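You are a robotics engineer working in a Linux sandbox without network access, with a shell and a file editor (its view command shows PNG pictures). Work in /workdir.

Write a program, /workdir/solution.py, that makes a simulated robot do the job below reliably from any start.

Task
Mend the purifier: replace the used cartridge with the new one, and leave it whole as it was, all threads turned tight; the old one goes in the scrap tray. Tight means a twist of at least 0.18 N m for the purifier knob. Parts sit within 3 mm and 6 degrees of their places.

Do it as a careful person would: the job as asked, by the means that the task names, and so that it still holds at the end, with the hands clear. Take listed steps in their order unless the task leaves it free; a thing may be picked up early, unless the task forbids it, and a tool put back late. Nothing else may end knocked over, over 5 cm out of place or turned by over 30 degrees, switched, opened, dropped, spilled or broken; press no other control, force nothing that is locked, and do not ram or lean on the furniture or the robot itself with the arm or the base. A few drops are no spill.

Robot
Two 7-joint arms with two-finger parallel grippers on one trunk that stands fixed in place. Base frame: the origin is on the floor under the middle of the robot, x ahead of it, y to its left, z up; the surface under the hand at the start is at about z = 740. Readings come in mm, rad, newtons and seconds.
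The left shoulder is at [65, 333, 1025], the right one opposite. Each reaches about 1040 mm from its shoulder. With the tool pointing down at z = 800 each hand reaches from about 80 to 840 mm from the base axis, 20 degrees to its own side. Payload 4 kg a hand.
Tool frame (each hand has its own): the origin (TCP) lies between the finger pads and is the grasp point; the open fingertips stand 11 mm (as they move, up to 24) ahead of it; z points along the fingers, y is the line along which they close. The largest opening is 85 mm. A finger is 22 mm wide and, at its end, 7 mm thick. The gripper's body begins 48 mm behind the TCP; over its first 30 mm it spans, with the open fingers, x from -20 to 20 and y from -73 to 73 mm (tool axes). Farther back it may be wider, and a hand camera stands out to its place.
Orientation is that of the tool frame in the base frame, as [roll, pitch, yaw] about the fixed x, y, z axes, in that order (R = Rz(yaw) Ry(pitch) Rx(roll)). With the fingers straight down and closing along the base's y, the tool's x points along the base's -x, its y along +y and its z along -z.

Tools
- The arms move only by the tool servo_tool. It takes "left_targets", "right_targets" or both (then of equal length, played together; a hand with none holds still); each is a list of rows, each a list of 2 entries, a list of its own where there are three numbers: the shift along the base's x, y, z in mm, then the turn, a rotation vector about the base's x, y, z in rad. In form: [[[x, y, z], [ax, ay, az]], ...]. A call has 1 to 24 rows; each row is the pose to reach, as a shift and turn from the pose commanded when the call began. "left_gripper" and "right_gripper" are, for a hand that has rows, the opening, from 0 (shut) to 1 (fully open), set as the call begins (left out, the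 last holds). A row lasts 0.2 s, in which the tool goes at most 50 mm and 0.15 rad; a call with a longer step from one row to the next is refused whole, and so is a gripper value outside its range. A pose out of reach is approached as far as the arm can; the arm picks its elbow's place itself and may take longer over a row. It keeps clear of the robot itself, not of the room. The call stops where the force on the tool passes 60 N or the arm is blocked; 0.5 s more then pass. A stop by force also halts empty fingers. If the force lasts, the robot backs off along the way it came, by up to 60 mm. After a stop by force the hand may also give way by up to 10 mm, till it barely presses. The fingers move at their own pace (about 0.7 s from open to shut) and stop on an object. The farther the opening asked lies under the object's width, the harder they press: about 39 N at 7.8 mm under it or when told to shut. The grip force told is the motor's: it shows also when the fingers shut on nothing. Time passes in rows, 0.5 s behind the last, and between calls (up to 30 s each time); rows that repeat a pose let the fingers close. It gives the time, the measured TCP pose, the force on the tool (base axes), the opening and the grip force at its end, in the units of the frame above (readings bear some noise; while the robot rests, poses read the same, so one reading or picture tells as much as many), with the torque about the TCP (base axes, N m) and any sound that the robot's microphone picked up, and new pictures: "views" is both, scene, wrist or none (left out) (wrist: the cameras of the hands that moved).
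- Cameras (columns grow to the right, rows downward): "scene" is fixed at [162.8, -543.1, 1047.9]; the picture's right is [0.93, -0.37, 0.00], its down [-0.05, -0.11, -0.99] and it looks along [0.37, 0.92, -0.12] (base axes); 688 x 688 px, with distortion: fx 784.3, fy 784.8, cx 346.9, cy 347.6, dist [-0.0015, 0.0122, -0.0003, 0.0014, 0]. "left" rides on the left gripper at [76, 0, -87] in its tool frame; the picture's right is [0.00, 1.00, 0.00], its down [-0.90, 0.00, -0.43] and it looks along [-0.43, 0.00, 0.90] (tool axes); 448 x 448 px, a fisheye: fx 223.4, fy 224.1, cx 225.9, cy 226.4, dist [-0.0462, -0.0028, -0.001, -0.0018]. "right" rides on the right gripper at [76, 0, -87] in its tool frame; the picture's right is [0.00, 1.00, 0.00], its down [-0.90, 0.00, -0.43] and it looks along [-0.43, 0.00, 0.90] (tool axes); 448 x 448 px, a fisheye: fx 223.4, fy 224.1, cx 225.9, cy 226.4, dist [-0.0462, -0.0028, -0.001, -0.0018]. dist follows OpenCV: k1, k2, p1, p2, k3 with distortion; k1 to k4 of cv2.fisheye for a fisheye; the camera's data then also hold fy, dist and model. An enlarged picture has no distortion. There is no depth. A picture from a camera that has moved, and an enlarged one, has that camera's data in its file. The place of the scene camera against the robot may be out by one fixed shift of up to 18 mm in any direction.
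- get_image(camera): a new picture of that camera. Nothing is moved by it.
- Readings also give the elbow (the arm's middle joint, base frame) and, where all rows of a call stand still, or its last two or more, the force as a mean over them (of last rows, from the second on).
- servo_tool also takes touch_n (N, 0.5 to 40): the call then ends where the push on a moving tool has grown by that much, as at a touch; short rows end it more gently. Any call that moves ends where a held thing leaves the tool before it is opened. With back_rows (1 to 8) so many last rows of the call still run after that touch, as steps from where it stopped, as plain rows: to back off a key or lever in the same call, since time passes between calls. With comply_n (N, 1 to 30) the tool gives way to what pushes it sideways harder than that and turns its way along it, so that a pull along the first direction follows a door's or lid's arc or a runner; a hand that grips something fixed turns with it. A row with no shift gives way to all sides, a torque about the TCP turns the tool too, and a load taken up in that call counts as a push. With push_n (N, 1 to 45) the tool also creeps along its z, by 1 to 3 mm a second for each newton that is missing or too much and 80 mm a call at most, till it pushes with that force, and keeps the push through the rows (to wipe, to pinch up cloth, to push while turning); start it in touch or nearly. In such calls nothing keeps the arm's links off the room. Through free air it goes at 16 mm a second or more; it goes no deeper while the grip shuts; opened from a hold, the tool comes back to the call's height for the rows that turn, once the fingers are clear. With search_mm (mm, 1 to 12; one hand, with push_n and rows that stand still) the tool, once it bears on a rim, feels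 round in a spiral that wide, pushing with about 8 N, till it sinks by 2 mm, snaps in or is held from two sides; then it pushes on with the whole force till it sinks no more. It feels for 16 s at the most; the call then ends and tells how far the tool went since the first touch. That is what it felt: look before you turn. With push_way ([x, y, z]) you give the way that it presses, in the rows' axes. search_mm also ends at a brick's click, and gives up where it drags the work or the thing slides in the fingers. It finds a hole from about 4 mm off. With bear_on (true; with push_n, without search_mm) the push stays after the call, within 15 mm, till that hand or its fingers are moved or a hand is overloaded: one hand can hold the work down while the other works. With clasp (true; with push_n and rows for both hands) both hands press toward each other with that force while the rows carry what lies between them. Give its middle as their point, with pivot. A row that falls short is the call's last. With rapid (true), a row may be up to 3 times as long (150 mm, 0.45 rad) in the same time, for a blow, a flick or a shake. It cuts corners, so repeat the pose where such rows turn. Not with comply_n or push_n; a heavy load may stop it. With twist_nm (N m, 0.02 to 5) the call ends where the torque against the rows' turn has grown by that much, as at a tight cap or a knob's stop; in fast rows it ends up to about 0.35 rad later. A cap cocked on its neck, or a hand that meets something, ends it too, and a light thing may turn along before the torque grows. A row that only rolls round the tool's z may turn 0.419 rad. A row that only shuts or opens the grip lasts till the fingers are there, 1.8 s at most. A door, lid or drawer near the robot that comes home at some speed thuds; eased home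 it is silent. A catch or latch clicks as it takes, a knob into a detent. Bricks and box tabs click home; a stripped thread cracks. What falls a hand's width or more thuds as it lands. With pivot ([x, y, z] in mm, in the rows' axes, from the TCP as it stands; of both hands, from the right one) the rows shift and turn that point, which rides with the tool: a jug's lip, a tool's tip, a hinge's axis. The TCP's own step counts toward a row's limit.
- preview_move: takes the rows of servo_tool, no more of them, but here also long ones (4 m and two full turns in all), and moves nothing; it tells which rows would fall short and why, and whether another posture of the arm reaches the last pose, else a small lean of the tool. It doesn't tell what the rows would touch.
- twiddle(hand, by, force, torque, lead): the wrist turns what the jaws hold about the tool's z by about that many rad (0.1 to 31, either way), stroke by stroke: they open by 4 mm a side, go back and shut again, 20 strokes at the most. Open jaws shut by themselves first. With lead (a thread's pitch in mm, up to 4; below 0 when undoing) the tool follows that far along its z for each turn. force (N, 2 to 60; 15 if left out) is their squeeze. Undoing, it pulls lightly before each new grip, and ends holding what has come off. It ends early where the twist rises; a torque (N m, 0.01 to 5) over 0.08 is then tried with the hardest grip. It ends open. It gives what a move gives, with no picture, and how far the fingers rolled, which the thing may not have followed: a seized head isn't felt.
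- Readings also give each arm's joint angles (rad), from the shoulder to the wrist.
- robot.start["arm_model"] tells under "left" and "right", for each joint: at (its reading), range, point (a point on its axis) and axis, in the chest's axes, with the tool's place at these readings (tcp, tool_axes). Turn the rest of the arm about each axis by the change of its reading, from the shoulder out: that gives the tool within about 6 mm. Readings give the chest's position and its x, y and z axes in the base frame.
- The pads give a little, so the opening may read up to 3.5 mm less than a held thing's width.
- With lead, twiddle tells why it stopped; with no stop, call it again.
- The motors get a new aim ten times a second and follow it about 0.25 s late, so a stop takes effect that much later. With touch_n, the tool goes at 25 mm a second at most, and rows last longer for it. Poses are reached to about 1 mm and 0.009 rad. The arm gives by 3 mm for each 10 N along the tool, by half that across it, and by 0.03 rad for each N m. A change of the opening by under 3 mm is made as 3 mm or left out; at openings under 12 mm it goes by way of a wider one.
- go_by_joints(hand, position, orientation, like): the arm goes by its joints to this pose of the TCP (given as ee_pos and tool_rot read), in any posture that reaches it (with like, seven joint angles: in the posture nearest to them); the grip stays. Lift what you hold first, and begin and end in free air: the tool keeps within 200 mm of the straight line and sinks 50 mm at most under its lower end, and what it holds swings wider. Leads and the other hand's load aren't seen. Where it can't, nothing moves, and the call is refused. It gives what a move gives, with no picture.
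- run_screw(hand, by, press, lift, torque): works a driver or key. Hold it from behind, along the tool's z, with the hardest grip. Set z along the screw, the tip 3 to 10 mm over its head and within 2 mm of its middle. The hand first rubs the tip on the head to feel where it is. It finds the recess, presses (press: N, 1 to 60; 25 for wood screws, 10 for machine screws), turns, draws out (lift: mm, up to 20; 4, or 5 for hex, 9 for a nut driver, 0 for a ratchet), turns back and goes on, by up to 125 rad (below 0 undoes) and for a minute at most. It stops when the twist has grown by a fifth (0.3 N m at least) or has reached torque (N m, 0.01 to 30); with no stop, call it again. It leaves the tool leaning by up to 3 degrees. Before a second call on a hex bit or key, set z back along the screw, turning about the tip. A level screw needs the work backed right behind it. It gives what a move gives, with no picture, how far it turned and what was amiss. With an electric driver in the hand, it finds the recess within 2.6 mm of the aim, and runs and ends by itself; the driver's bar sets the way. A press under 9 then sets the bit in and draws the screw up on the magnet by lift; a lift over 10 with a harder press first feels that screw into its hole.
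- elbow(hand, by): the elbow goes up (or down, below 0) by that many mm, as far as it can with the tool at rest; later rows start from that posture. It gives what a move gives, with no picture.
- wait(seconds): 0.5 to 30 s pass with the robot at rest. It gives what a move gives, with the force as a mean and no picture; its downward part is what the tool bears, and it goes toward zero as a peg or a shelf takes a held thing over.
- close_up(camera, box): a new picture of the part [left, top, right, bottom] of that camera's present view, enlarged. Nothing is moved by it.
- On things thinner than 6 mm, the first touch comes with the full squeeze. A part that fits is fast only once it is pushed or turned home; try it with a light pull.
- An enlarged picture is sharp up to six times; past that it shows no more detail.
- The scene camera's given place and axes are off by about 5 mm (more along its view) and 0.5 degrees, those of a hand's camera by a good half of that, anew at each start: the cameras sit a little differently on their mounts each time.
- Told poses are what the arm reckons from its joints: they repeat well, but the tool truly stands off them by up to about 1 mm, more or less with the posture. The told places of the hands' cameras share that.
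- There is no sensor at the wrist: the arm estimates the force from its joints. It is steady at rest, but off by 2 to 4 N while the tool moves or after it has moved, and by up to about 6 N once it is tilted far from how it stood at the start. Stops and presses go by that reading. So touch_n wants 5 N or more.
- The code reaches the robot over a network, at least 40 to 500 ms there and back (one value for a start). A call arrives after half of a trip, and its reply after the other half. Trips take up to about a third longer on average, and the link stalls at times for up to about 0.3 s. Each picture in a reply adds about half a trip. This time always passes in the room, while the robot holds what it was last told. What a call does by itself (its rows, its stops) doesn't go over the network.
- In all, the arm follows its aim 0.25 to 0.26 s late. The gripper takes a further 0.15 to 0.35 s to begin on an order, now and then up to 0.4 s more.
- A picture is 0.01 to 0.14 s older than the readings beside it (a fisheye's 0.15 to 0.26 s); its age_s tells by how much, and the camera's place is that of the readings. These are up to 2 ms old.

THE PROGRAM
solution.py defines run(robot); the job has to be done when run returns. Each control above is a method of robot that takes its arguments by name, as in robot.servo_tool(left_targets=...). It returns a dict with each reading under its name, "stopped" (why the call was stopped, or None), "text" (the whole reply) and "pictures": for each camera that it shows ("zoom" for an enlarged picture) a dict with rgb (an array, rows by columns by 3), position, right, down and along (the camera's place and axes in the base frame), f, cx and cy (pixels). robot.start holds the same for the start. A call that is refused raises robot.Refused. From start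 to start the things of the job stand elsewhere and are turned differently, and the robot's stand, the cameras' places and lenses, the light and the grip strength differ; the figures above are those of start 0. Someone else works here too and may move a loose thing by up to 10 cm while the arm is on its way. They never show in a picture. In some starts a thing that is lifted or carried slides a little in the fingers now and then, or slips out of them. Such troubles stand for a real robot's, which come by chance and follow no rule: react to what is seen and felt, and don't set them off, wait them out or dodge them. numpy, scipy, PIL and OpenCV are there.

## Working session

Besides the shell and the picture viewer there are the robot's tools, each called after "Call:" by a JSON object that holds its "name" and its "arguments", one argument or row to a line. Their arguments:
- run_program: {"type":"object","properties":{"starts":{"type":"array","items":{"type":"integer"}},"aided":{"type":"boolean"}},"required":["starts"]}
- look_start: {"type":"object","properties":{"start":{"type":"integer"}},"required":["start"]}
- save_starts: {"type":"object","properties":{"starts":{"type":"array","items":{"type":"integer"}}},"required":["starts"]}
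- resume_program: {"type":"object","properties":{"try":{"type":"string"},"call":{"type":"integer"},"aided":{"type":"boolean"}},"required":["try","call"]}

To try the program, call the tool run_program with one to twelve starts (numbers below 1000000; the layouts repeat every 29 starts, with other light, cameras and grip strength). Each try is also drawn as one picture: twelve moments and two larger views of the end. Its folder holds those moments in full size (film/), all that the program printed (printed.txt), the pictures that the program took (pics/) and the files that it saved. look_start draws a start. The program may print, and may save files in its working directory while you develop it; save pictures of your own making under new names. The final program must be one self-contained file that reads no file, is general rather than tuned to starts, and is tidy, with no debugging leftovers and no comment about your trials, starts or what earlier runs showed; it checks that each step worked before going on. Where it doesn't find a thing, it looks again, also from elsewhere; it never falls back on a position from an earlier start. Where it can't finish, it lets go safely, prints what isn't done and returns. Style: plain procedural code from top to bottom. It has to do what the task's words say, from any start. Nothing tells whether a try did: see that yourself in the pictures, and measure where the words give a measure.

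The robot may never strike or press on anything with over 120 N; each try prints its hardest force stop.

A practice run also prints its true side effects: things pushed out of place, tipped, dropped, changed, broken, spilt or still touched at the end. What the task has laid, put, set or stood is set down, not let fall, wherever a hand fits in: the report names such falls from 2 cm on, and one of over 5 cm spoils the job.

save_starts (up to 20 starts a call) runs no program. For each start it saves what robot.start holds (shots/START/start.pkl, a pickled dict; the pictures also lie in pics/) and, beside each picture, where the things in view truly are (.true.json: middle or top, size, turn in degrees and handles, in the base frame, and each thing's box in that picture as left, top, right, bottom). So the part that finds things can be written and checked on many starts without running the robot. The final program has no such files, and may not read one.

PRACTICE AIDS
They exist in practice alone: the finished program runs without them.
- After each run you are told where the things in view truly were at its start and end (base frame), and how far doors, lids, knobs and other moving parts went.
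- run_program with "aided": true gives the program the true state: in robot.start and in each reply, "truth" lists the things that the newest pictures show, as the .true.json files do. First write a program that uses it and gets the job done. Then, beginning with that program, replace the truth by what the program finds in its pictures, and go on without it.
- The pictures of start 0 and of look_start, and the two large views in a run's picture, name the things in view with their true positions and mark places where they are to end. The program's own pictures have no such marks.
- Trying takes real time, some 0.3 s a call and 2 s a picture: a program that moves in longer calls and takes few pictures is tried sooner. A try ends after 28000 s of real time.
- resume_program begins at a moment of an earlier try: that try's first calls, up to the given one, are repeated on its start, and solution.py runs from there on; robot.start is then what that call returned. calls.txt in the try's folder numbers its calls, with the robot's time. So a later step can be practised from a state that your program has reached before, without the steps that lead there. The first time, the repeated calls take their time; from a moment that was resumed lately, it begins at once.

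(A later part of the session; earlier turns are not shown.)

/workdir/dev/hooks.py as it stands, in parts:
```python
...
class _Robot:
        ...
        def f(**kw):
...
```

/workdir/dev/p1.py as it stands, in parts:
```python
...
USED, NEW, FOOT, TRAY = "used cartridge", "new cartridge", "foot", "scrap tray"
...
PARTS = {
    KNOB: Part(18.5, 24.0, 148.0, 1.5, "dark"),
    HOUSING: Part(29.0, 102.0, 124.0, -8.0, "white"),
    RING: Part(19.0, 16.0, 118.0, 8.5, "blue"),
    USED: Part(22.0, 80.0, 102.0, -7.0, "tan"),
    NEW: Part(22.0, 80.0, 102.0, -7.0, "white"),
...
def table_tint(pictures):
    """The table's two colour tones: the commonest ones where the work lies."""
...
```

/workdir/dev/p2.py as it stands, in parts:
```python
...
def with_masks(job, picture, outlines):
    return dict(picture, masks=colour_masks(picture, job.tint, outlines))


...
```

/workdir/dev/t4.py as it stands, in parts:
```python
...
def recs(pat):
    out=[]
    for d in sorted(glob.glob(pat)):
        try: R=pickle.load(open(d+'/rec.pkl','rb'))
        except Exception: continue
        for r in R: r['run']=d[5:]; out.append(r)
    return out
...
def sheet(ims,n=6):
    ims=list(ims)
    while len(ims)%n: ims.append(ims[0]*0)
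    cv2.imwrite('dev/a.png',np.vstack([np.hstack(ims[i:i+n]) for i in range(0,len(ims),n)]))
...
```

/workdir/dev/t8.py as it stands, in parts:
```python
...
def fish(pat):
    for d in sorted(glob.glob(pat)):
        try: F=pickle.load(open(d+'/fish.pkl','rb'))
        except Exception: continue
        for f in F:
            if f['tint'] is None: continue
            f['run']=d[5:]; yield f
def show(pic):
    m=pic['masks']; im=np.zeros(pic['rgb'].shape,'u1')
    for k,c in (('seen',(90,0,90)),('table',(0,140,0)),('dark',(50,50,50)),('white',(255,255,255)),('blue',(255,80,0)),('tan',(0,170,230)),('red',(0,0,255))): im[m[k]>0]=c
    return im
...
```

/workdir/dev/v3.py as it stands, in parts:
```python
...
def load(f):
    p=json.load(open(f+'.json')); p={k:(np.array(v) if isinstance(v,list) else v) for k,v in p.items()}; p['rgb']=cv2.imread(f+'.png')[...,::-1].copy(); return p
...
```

Call:
{"name": "resume_program", "arguments": {
  "try": "018_start38",
  "call": 136,
  "aided": true
}}

```text
start 38: the program ran to its end; ended at 438 s after 23 calls; force stops 0; side effects: none; picture: runs/025_start38/film.png
truly, at the start (base frame, mm): purifier foot middle [470.0, 113.0, 808.0], turned -108.0 degrees; new cartridge middle [617.0, 217.0, 780.0], turned -111.0 degrees; purifier housing middle [458.0, 125.0, 813.0], turned -108.0 degrees; purifier knob middle [458.0, 125.0, 876.0], turned -108.0 degrees; scrap tray top [430.0, 354.0, 744.0], turned -64.0 degrees; water basin middle [447.0, -65.0, 760.0], turned -90.0 degrees; battery middle [557.0, -160.0, 765.0], turned -90.0 degrees; battery cover middle [492.0, -195.0, 755.0], turned -90.0 degrees; water pump middle [397.0, -195.0, 766.0], turned -90.0 degrees; noodle strainer middle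 [619.0, -65.0, 761.0], turned -90.0 degrees; battery middle [557.0, -230.0, 765.0], turned -90.0 degrees; scrap tray middle [430.0, 354.0, 755.0], turned -64.0 degrees; dipping cup middle [632.0, -168.0, 762.0], turned -90.0 degrees; pump spout middle [628.0, -237.0, 753.0], turned 80.0 degrees
truly, at the end (base frame, mm): purifier foot middle [470.0, 113.0, 808.0], turned -108.0 degrees; new cartridge middle [594.0, 171.0, 762.0], turned -22.0 degrees; seal ring middle [589.0, 416.0, 748.0], turned -42.0 degrees; purifier housing middle [597.0, 52.0, 791.0], turned -114.0 degrees; purifier knob middle [595.0, 319.0, 752.0], turned 41.0 degrees; used cartridge middle [432.0, 355.0, 784.0], turned -72.0 degrees; scrap tray top [430.0, 354.0, 744.0], turned -64.0 degrees; leaflet middle [761.0, 215.0, 873.0], turned -91.0 degrees; water basin middle [447.0, -65.0, 760.0], turned -90.0 degrees; noodle strainer middle [619.0, -65.0, 761.0], turned -90.0 degrees; scrap tray middle [430.0, 354.0, 755.0], turned -64.0 degrees; battery middle [557.0, -160.0, 765.0], turned -90.0 degrees; dipping cup middle [632.0, -168.0, 762.0], turned -90.0 degrees; battery cover middle [492.0, -195.0, 755.0], turned -90.0 degrees; water pump middle [397.0, -195.0, 766.0], turned -90.0 degrees; battery middle [557.0, -230.0, 765.0], turned -90.0 degrees
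Setback: test
st recent call last):
  File "solution.py", line 1120, in run
    try: _run(_Robot(robot))
         ~~~~^^^^^^^^^^^^^^^
  File "solution.py", line 1150, in _run
    persist(job, step, name, FOOT)
    ~~~~~~~^^^^^^^^^^^^^^^^^^^^^^^
  File "solution.py", line 1012, in persist
    recover(job, *arguments[:1])
    ~~~~~~~^^^^^^^^^^^^^^^^^^^^^
  File "solution.py", line 1003, in recover
    tip_up(job, name, *see_lying(job, name, pictures), haste)
    ~~~~~~^^^^^^^^^^^^^^^^^^^^^^^^^^^^^^^^^^^^^^^^^^^^^^^^^^^
  File "solution.py", line 979, in tip_up
    end = parking_pose(job, name, TABLE + low, [start[4], leans[0]], part.height / 2)
  File "solution.py", line 1089, in w
    try: r = g(*a, **k)
             ~^^^^^^^^^
  File "solution.py", line 576, in parking_pose
    raise Stuck(f"the table has no free spot for the {name}")
<run_path>.Stuck: the table has no free spot for the new cartridge
```

Call:
{"name": "resume_program", "arguments": {
  "try": "018_start39",
  "call": 210,
  "aided": true
}}

```text
start 39: the program ran to its end; ended at 833 s after 191 calls; force stops 2, the hardest at 82 N; side effects: none; picture: runs/026_start39/film.png
truly, at the start (base frame, mm): purifier foot middle [602.0, 101.0, 808.0], turned -123.0 degrees; new cartridge middle [730.0, 190.0, 780.0], turned -108.0 degrees; purifier housing middle [593.0, 116.0, 813.0], turned -123.0 degrees; purifier knob middle [593.0, 116.0, 876.0], turned -123.0 degrees; scrap tray top [591.0, 372.0, 744.0], turned -82.0 degrees; water basin middle [547.0, -115.0, 760.0], turned -90.0 degrees; water pump middle [497.0, -245.0, 766.0], turned -90.0 degrees; scrap tray middle [591.0, 372.0, 755.0], turned -82.0 degrees; battery cover middle [592.0, -245.0, 755.0],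 turned -90.0 degrees; battery middle [657.0, -210.0, 765.0], turned -90.0 degrees
truly, at the end (base frame, mm): purifier foot middle [602.0, 101.0, 808.0], turned -123.0 degrees; seal ring middle [594.0, 116.0, 850.0], turned -88.0 degrees; purifier housing middle [594.0, 116.0, 813.0], turned -32.0 degrees; purifier knob middle [432.0, 114.0, 752.0], turned -58.0 degrees; used cartridge middle [593.0, 374.0, 784.0], turned -97.0 degrees; scrap tray top [592.0, 372.0, 744.0], turned -82.0 degrees; scrap tray middle [592.0, 372.0, 755.0], turned -82.0 degrees; water basin middle [547.0, -115.0, 760.0], turned -90.0 degrees; noodle strainer middle [719.0, -115.0, 761.0], turned -90.0 degrees; water pump middle [497.0, -245.0, 766.0], turned -90.0 degrees; leaflet middle [913.0, 233.0, 873.0], turned -86.0 degrees; battery middle [657.0, -210.0, 765.0], turned -90.0 degrees; battery cover middle [592.0, -245.0, 755.0], turned -90.0 degrees
Setback: test
Setback: the housing doesn't show where it was
Setback: the housing doesn't show where it was
```

```bash
cd /workdir && cat > dev/ev.sh <<'EOF'
#!/bin/bash
# ev.sh run : events only
grep "LYING\|TOP t\|SHIFTED\|raised\|BROUGHT\| X \|heard\|Traceback\|Error" runs/$1/log.txt | grep -v "bring raised\|tip_up raised\|go raised Setback the .* slipped" | sed "s/array//g; s/  */ /g; s/{'name': '[a-z ]*', 'centre'://; s/'size': \[[^]]*\], //; s/, 'foot_top_z.*//; s/, 'foot': .*//; s/ el \[[^]]*\]//" | cut -c1-${2:-170}
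EOF
chmod +x dev/ev.sh; dev/ev.sh 025_start38; dev/ev.sh 026_start39
```

```text
 21 433.2 locate raised Setback the new cartridge doesn't show where it was
 21 433.2 LYING new cartridge [594.46 171.96 762. ] 67 1.04  [594.0, 171.0, 762.0], 'yaw': -22.0, 'tilt': 90
 23 437.2 LYING new cartridge [593.19 171.71 762. ] 68 1.05  [594.0, 171.0, 762.0], 'yaw': -22.0, 'tilt': 90
 23 437.2 TOP toward 248
 23 437.2 parking_pose raised Stuck the table has no free spot for the new cartridge
 23 437.2 Traceback (most recent call last):
 18 570.0 locate raised Setback the housing doesn't show where it was
 36 585.0 locate raised Setback the housing doesn't show where it was
 46 601.5 go raised Setback the hand met something on its way (stopped in row 11 (left hand): the force on the tool passed its limit at 82 N (the readings are from after 
 46 601.5 locate raised Setback the hand met something on its way (stopped in row 11 (left hand): the force on the tool passed its limit at 82 N (the readings are from af
 46 601.5 LYING housing [509.37 123.39 769. ] 2 0.96  [485.0, 115.0, 769.0], 'yaw': 3.0, 'tilt': 90
 49 609.1 LYING housing [477.18 114.95 769. ] -88 1.02  [485.0, 115.0, 769.0], 'yaw': 3.0, 'tilt': 90
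 49 609.1 TOP toward -88
 60 638.6 SHIFTED housing [478.15 82.76 777. -1.54 0.25] [456. 253. 777. -1. 0.25]
 76 656.6 locate raised Setback the housing doesn't show where it was
 85 664.5 locate raised Setback the housing doesn't show where it was
 85 664.5 LYING housing [444.3 284.53 769. ] -62 1.03  [445.0, 284.0, 769.0], 'yaw': -148.0, 'tilt': 90
 87 668.3 LYING housing [444.37 282.52 769. ] -59 1.05  [445.0, 284.0, 769.0], 'yaw': -148.0, 'tilt': 90
 87 668.3 TOP toward -59
 98 698.9 SHIFTED housing [460.83 254.84 777. -1.03 0. ] [447. 265. 777. -0.18 0. ]
114 715.6 locate raised Setback the housing doesn't show where it was
132 730.5 locate raised Setback the housing doesn't show where it was
142 747.1 go raised Setback the hand met something on its way (stopped in row 11 (left hand): the force on the tool passed its limit at 60 N (the readings are from after 
142 747.1 locate raised Setback the hand met something on its way (stopped in row 11 (left hand): the force on the tool passed its limit at 60 N (the readings are from af
142 747.1 LYING housing [405.83 267.83 769. ] -3 0.99  [415.0, 268.0, 769.0], 'yaw': -100.0, 'tilt': 90
144 750.2 LYING housing [420.13 266.93 769. ] -9 1.02  [415.0, 268.0, 769.0], 'yaw': -100.0, 'tilt': 90
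144 750.2 TOP toward -9
155 780.6 SHIFTED housing [455.69 261.37 777. -0.16 -0.7 ] [708. 256. 827. -0.12 0.87]
191 832.0 BROUGHT housing foot {'housing': (([594., 116., 864.]), 0, -32.0)
```

```bash
cd /workdir && grep -v "  match\|  fit" runs/026_start39/log.txt | awk '($1>=36 && $1<=49) || ($1>=139 && $1<=143)' | sed 's/array//g; s/  */ /g' | cut -c1-330; grep -n "SURVEY" runs/026_start39/log.txt | sed 's/array//g; s/  */ /g; s/true.*//' | cut -c1-330; grep "^4[4-7] \|^14[0-3] " runs/026_start39/calls.txt
```

```text
 36 585.0 locate raised Setback the housing doesn't show where it was
 36 585.0 bring raised Setback the housing doesn't show where it was
 36 585.0 bring raised Setback the housing doesn't show where it was
 37 587.0 servo 1 {'left_gripper': 1.0} [511.6, 140.9, 925.4] [-3.138, -0.002, -0.386] F [0.7, -0.3, -1.1] Tz -0.03 w 85.1 0.2 j7 -0.077 el [266.9, 268.9, 1385.9] 
 38 589.8 servo 9 [414.9, 345.1, 1060.2] [3.14, 0.002, 0.398] F [-1.1, -0.5, -0.1] Tz -0.26 w 85.1 0.0 j7 -0.337 el [109.1, 332.7, 1443.0] 
 40 592.4 servo 6 [574.9, 345.0, 1059.3] [-3.142, 0.002, 0.398] F [-0.7, -0.1, 0.5] Tz -0.12 w 85.1 0.1 j7 -0.326 el [262.1, 330.1, 1393.7] 
 42 594.9 servo 6 [575.4, 174.0, 1059.8] [-3.14, 0.0, 0.399] F [0.5, 0.0, 0.3] Tz -0.16 w 85.1 0.0 j7 -0.665 el [273.9, 261.9, 1381.0] 
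 44 597.3 servo 6 [415.0, 176.1, 1060.2] [3.14, -0.003, 0.401] F [-0.3, 0.2, -0.9] Tz -0.06 w 85.1 0.0 j7 -0.801 el [134.2, 301.0, 1437.9] 
 45 597.3 SURVEY {'foot': ([627.96, 534.68, 762. ]), 'scrap tray': ([592.92, 374.54, 770. ]), 'used cartridge': ([593.53, 373.93, 824. ]), 'knob': ([437.2, 121.5, 764. ])} front 348.0 wall 625.0 spout 288 true {'foot': (([602., 101., 875.]), 0, -123.0), 'scrap tray': (([592., 372., 770.]), 0, -82.0), 'used cartridge': (([593., 3
 45 597.3 STANCE housing [627.96 534.68 864. ] [1.44 0.3 ]
 46 601.5 servo 11 [624.8, 450.6, 938.8] [3.065, -0.508, 1.456] F [0.6, -6.0, 0.2] Tz 0.05 w 85.1 0.2 j7 -1.485 el [311.1, 240.0, 1350.0] ['stops so far: 1, the hardest at 82 N', 'stopped in row 11 (left hand): the force on the tool passed its limit at 82 N (the readings are from after the stop)']
 46 601.5 go raised Setback the hand met something on its way (stopped in row 11 (left hand): the force on the tool passed its limit at 82 N (the readings are from after the stop); the commanded pose is now the measured one)
 46 601.5 locate raised Setback the hand met something on its way (stopped in row 11 (left hand): the force on the tool passed its limit at 82 N (the readings are from after the stop); the commanded pose is now the measured one)
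 46 601.5 LYING housing [509.37 123.39 769. ] 2 0.96 {'name': 'purifier housing', 'centre': [485.0, 115.0, 769.0], 'size': [58.0, 58.0, 102.0], 'yaw': 3.0, 'tilt': 90, 'foot_top_z': [739.0, 799.0]}
 46 601.5 STANCE housing [509.37 123.39 875. ] [-1.04 0. ]
 47 607.8 servo 24 [467.4, 192.4, 920.7] [-3.133, 0.093, -1.051] F [0.6, 0.1, 0.9] Tz -0.04 w 85.1 0.0 j7 0.48 el [255.1, 309.0, 1396.9] ['stops so far: 1, the hardest at 82 N']
 48 609.1 servo 2 [470.9, 189.4, 925.2] [-3.138, -0.005, -1.042] F [-0.3, -0.1, 0.5] Tz -0.08 w 85.1 0.1 j7 0.538 el [241.1, 324.1, 1405.0] ['stops so far: 1, the hardest at 82 N']
 49 609.1 LYING housing [477.18 114.95 769. ] -88 1.02 {'name': 'purifier housing', 'centre': [485.0, 115.0, 769.0], 'size': [58.0, 58.0, 102.0], 'yaw': 3.0, 'tilt': 90, 'foot_top_z': [739.0, 799.0]}
 49 609.1 TOP toward -88
 49 609.1 PARK housing [456. 253. 777. -1. 0.25]
140 742.9 servo 5 [414.6, 175.4, 1060.3] [3.14, -0.001, 0.4] F [0.5, -0.2, -0.6] Tz -0.03 w 85.1 0.1 j7 -0.792 el [133.1, 298.9, 1437.9] ['stops so far: 1, the hardest at 82 N']
141 742.9 SURVEY {'foot': ([674.42, 519.88, 762. ]), 'scrap tray': ([593.06, 374.32, 770. ]), 'used cartridge': ([593.67, 373.87, 824. ]), 'knob': ([436.37, 122.77, 764. ])} front 348.0 wall 502.0 spout 298 true {'foot': (([602., 101., 875.]), 0, -123.0), 'scrap tray': (([592., 372., 770.]), 0, -82.0), 'used cartridge': (([593.,
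141 742.9 STANCE housing [674.42 519.88 864. ] [0.3 0. ]
142 747.1 servo 11 [580.0, 427.3, 948.2] [-3.128, -0.01, 0.314] F [-0.6, -2.5, -0.8] Tz -0.19 w 82.9 0.8 j7 -0.052 el [294.9, 351.1, 1373.1] ['stops so far: 2, the hardest at 82 N', 'stopped in row 11 (left hand): the force on the tool passed its limit at 60 N (the readings are from after the stop)']
142 747.1 go raised Setback the hand met something on its way (stopped in row 11 (left hand): the force on the tool passed its limit at 60 N (the readings are from after the stop); the commanded pose is now the measured one)
142 747.1 locate raised Setback the hand met something on its way (stopped in row 11 (left hand): the force on the tool passed its limit at 60 N (the readings are from after the stop); the commanded pose is now the measured one)
142 747.1 LYING housing [405.83 267.83 769. ] -3 0.99 {'name': 'purifier housing', 'centre': [415.0, 268.0, 769.0], 'size': [58.0, 58.0, 102.0], 'yaw': -100.0, 'tilt': 90, 'foot_top_z': [737.0, 802.0]}
142 747.1 STANCE housing [405.83 267.83 875. ] [-0.19 0. ]
143 750.2 servo 9 [329.9, 281.8, 925.1] [3.135, 0.005, -0.195] F [-0.2, 0.0, -0.1] Tz -0.07 w 81.6 0.0 j7 0.035 el [101.9, 329.1, 1444.2] ['stops so far: 2, the hardest at 82 N']
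12: 11 564.0 SURVEY {'foot': ([590.27, 114.67, 762. ]), 'scrap tray': ([593.71, 371.45, 770. ]), 'used cartridge': ([594.46, 372.94, 824. ]), 'knob': ([433.46, 116.25, 764. ]), 'housing': ([505.9 , 121.09, 842. ])} front 348.0 wall 514.0 spout 332 
56: 45 597.3 SURVEY {'foot': ([627.96, 534.68, 762. ]), 'scrap tray': ([592.92, 374.54, 770. ]), 'used cartridge': ([593.53, 373.93, 824. ]), 'knob': ([437.2, 121.5, 764. ])} front 348.0 wall 625.0 spout 288 
90: 68 649.0 SURVEY {'foot': ([593.68, 115.8 , 762. ]), 'scrap tray': ([593.73, 373.39, 770. ]), 'used cartridge': ([594.77, 372.75, 824. ]), 'knob': ([438.05, 119.69, 764. ]), 'housing': ([456.79, 275.25, 842. ])} front 348.0 wall 496.0 spout 332 
139:106 708.2 SURVEY {'foot': ([594.33, 117.05, 762. ]), 'scrap tray': ([593.7 , 371.56, 770. ]), 'used cartridge': ([594.37, 372.97, 824. ]), 'knob': ([437.82, 117.53, 764. ]), 'housing': ([439.21, 236.29, 842. ])} front 348.0 wall 493.0 spout 330 
184:141 742.9 SURVEY {'foot': ([674.42, 519.88, 762. ]), 'scrap tray': ([593.06, 374.32, 770. ]), 'used cartridge': ([593.67, 373.87, 824. ]), 'knob': ([436.37, 122.77, 764. ])} front 348.0 wall 502.0 spout 298 
217:163 790.6 SURVEY {'foot': ([592.97, 114.19, 762. ]), 'scrap tray': ([593.45, 373.44, 770. ]), 'used cartridge': ([594.44, 372.62, 824. ]), 'knob': ([437.32, 119.04, 764. ]), 'housing': ([716.38, 254.87, 842. ])} front 348.0 wall 505.0 spout 332 
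44 299.0 s servo_tool
45 301.8 s servo_tool
46 302.1 s get_image
47 303.6 s servo_tool
140 446.6 s servo_tool
141 446.9 s get_image
142 447.4 s close_up
143 448.9 s servo_tool
```

```bash
cd /workdir && awk '($1>=11 && $1<=36)' runs/026_start39/log.txt | grep -v servo | sed 's/array//g; s/  */ /g' | cut -c1-170; grep -h "  fit" runs/021_*/log.txt | awk '{for(i=1;i<=NF;i++) if($i=="share") print $4, ($5=="held"||$6=="held"), $(i+1)}' | sort | awk '{k=$1" "$2; if(!(k in m)){m[k]=$3; s[k]=""} n[k]++; if(n[k]<=5) s[k]=s[k]" "$3; a[k]+=$3} END{for(k in m) print k, n[k], "lowest", s[k], "mean", a[k]/n[k]}'
```

```text
 11 564.0 match 4 not table not blue 5889 -> [590.27 114.67] 0.89
 11 564.0 match 4 red not red 5889 -> [593.71 371.45] 1.02
 11 564.0 match 4 tan ground 5889 -> [594.46 372.94] 1.01
 11 564.0 match 4 dark ground 5894 -> [433.46 116.25] 0.98
 11 564.0 match 4 white ground 5905 -> [505.9 121.09] 0.90
 11 564.0 SURVEY {'foot': ([590.27, 114.67, 762. ]), 'scrap tray': ([593.71, 371.45, 770. ]), 'used cartridge': ([594.46, 372.94, 824. ]), 'knob': ([433.46, 116.25, 764. 
 11 564.0 STANCE housing [505.9 121.09 842. ] [0.35 0. ]
 13 566.6 match 1 white ground 561 -> [487.28 128.59] 1.01
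 15 568.3 match 1 white ground 553 -> [482.58 108.29] 1.01
 17 570.0 match 1 white ground 561 -> [483.23 103.43] 1.00
 18 570.0 fit housing [ 0.31 0.39 -3.59 0. ] share 0.20 at [483.53 103.04 845.59] err (([ -1.47, -11.96, 46.59]), 90)
 18 570.0 locate raised Setback the housing doesn't show where it was
 18 570.0 STANCE housing [590.27 114.67 864. ] [-0.39 0. ]
 20 573.5 match 1 not table white 560 -> [583.58 110.42] 0.88
 21 573.5 fit housing [10.29 -5.78 9.95 0. ] share 0.34 at [593.87 116.2 854.05] err (([108.87, 1.2 , 55.05]), 90)
 23 575.8 match 1 not table white 556 -> [586.42 106.01] 0.85
 24 575.8 fit housing [ 8.62 -10.57 10.23 0. ] share 0.42 at [595.04 116.57 853.77] err (([110.04, 1.57, 54.77]), 90)
 26 578.1 match 1 not table white 562 -> [584.06 108.17] 0.88
 27 578.1 fit housing [ 9.42 -8.46 4.56 0. ] share 0.48 at [593.49 116.63 859.44] err (([108.49, 1.63, 60.44]), 90)
 27 578.1 LOCATE housing [593.15 116.36 864. ] true (([485., 115., 799.]), 90, 3.0)
 27 578.1 STANCE housing [593.15 116.36 864. ] [-0.39 0. ]
 29 580.4 match 1 not table white 555 -> [583.58 110.42] 0.85
 30 580.4 fit housing [ 9.72 -5.25 11.12 0. ] share 0.34 at [593.29 115.67 852.88] err (([108.29, 0.67, 53.88]), 90)
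 32 582.7 match 1 not table white 556 -> [582.03 111.87] 0.83
 33 582.7 fit housing [10.37 -4.66 -7.54 0. ] share 0.28 at [592.4 116.53 871.54] err (([107.4 , 1.53, 72.54]), 90)
 35 585.0 match 1 not table white 556 -> [585.36 106.62] 0.80
 36 585.0 fit housing [ 8.88 -9.64 5.75 0. ] share 0.43 at [594.24 116.26 858.25] err (([109.24, 1.26, 59.25]), 90)
 36 585.0 locate raised Setback the housing doesn't show where it was
 36 585.0 bring raised Setback the housing doesn't show where it was
 36 585.0 bring raised Setback the housing doesn't show where it was
knob 0 72 lowest  0.90 0.90 0.93 0.96 0.96 mean 0.99125
seal 0 24 lowest  0.95 0.96 0.98 0.99 0.99 mean 0.99375
knob 1 30 lowest  0.80 0.80 0.86 0.86 0.88 mean 0.925667
seal 1 24 lowest  0.76 0.77 0.78 0.78 0.81 mean 0.885833
foot 0 25 lowest  0.83 0.85 0.88 0.88 0.89 mean 0.9188
housing 0 27 lowest  0.22 0.68 0.69 0.69 0.69 mean 0.858889
used 0 18 lowest  0.64 0.67 0.72 0.73 0.73 mean 0.857778
housing 1 26 lowest  0.68 0.72 0.74 0.74 0.74 mean 0.808462
used 1 12 lowest  0.73 0.76 0.76 0.77 0.78 mean 0.825833
new 0 16 lowest  0.88 0.91 0.91 0.92 0.92 mean 0.94875
new 1 13 lowest  0.16 0.76 0.77 0.78 0.83 mean 0.78
```

```bash
cd /workdir && for d in runs/01[3-8]_* runs/02[1-6]*; do echo -n "${d#runs/}: $(grep -o "front [0-9.]* wall [0-9.]*" $d/log.txt | awk '{printf "%d/%d ", $2, $4}')| "; done; echo; cat > dev/t14.py <<'EOF'
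from t8 import *
R=recs('runs/01[3-8]_*')+recs('runs/021_*')
for held in (0,1):
  for n in PARTS:
    v=sorted((round(r['res'][1],2),r['run']) for r in R if r['name']==n and r['held']==held and r['true'] is not None and r['true'][1]<5 and (n==FOOT or np.linalg.norm((r['top']+r['axes']@r['res'][0][:3]-r['true'][0])[:2])<3))
    print(n,held,len(v),v[:4])
F=[f for f in pickle.load(open('runs/026_start39/fish.pkl','rb')) if abs(f['tcp'][0][2]-1060)<3][4:8]
job=SimpleNamespace(**F[-1]); job.tint=table_tint([f['shot'][0] for f in F]); pics=[with_masks(job,*f['shot']) for f in F]
sheet([cv2.resize(p['rgb'][...,::-1],(360,360)) for p in pics]+[cv2.resize(show(p),(360,360)) for p in pics],4)
EOF
python3 dev/t14.py
```

```text
013_start0: 315/541 321/544 321/547 321/547 318/544 | 013_start16: 348/487 348/490 348/490 348/490 348/490 | 013_start27: 399/610 399/598 399/598 399/598 399/598 399/598 | 013_start6: 312/493 306/490 309/493 309/493 309/490 309/490 309/493 | 014_start0: 312/541 318/544 | 014_start16: 348/487 | 014_start27: 399/610 399/598 | 014_start3: 312/496 | 014_start4: 342/547 348/550 348/550 348/550 348/550 | 014_start6: 312/493 | 015_start0: 312/541 | 015_start16: 348/487 | 016_start0: 315/541 | 016_start16: 348/487 | 017_start31: 315/490 | 017_start45: 348/490 | 018_start33: 345/562 348/547 348/550 348/553 348/547 348/548 348/553 | 018_start34: 348/490 348/487 351/493 348/490 | 018_start37: 399/490 396/493 399/496 396/493 396/493 399/496 | 018_start38: 312/547 273/544 252/544 318/544 273/544 252/544 | 018_start39: 345/499 348/490 348/625 348/499 348/500 348/628 348/499 | 018_start41: 399/496 399/496 399/496 399/493 399/496 399/496 | 018_start42: 315/493 297/493 297/493 315/493 297/493 297/496 | 018_start44: 312/490 300/487 300/490 315/490 297/487 | 021_start33: 345/562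 | 021_start34: 348/490 351/490 | 021_start37: 399/490 | 021_start38: 312/547 273/541 | 021_start39: 345/499 348/491 348/496 | 021_start41: 399/496 | 022_start41: 399/496 | 022_start44: 315/490 | 023_start38: 273/541 | 024_start39: 348/511 | 025_start38: 273/541 | 026_start39: 348/514 348/625 348/496 348/493 348/502 348/505 | 
knob 0 264 [(np.float64(0.9), '021_start41'), (np.float64(0.91), '018_start41'), (np.float64(0.93), '021_start34'), (np.float64(0.94), '017_start45')]
housing 0 81 [(np.float64(0.68), '018_start37'), (np.float64(0.68), '021_start38'), (np.float64(0.69), '018_start37'), (np.float64(0.69), '021_start33')]
seal ring 0 91 [(np.float64(0.81), '018_start42'), (np.float64(0.81), '018_start42'), (np.float64(0.88), '018_start44'), (np.float64(0.89), '018_start38')]
used cartridge 0 52 [(np.float64(0.64), '018_start39'), (np.float64(0.64), '021_start37'), (np.float64(0.65), '018_start42'), (np.float64(0.67), '018_start37')]
new cartridge 0 56 [(np.float64(0.88), '021_start41'), (np.float64(0.89), '013_start0'), (np.float64(0.9), '013_start0'), (np.float64(0.9), '014_start0')]
foot 0 68 [(np.float64(0.43), '018_start39'), (np.float64(0.72), '014_start27'), (np.float64(0.72), '014_start6'), (np.float64(0.74), '014_start27')]
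scrap tray 0 0 []
knob 1 138 [(np.float64(0.73), '018_start41'), (np.float64(0.77), '014_start3'), (np.float64(0.77), '018_start38'), (np.float64(0.8), '021_start34')]
housing 1 78 [(np.float64(0.55), '013_start0'), (np.float64(0.55), '013_start16'), (np.float64(0.58), '013_start6'), (np.float64(0.62), '013_start27')]
seal ring 1 83 [(np.float64(0.31), '013_start6'), (np.float64(0.32), '013_start16'), (np.float64(0.32), '013_start6'), (np.float64(0.34), '013_start16')]
used cartridge 1 42 [(np.float64(0.61), '013_start6'), (np.float64(0.65), '013_start0'), (np.float64(0.65), '013_start27'), (np.float64(0.7), '013_start27')]
new cartridge 1 40 [(np.float64(0.38), '013_start0'), (np.float64(0.68), '014_start0'), (np.float64(0.75), '018_start39'), (np.float64(0.75), '018_start44')]
foot 1 0 []
scrap tray 1 0 []
```

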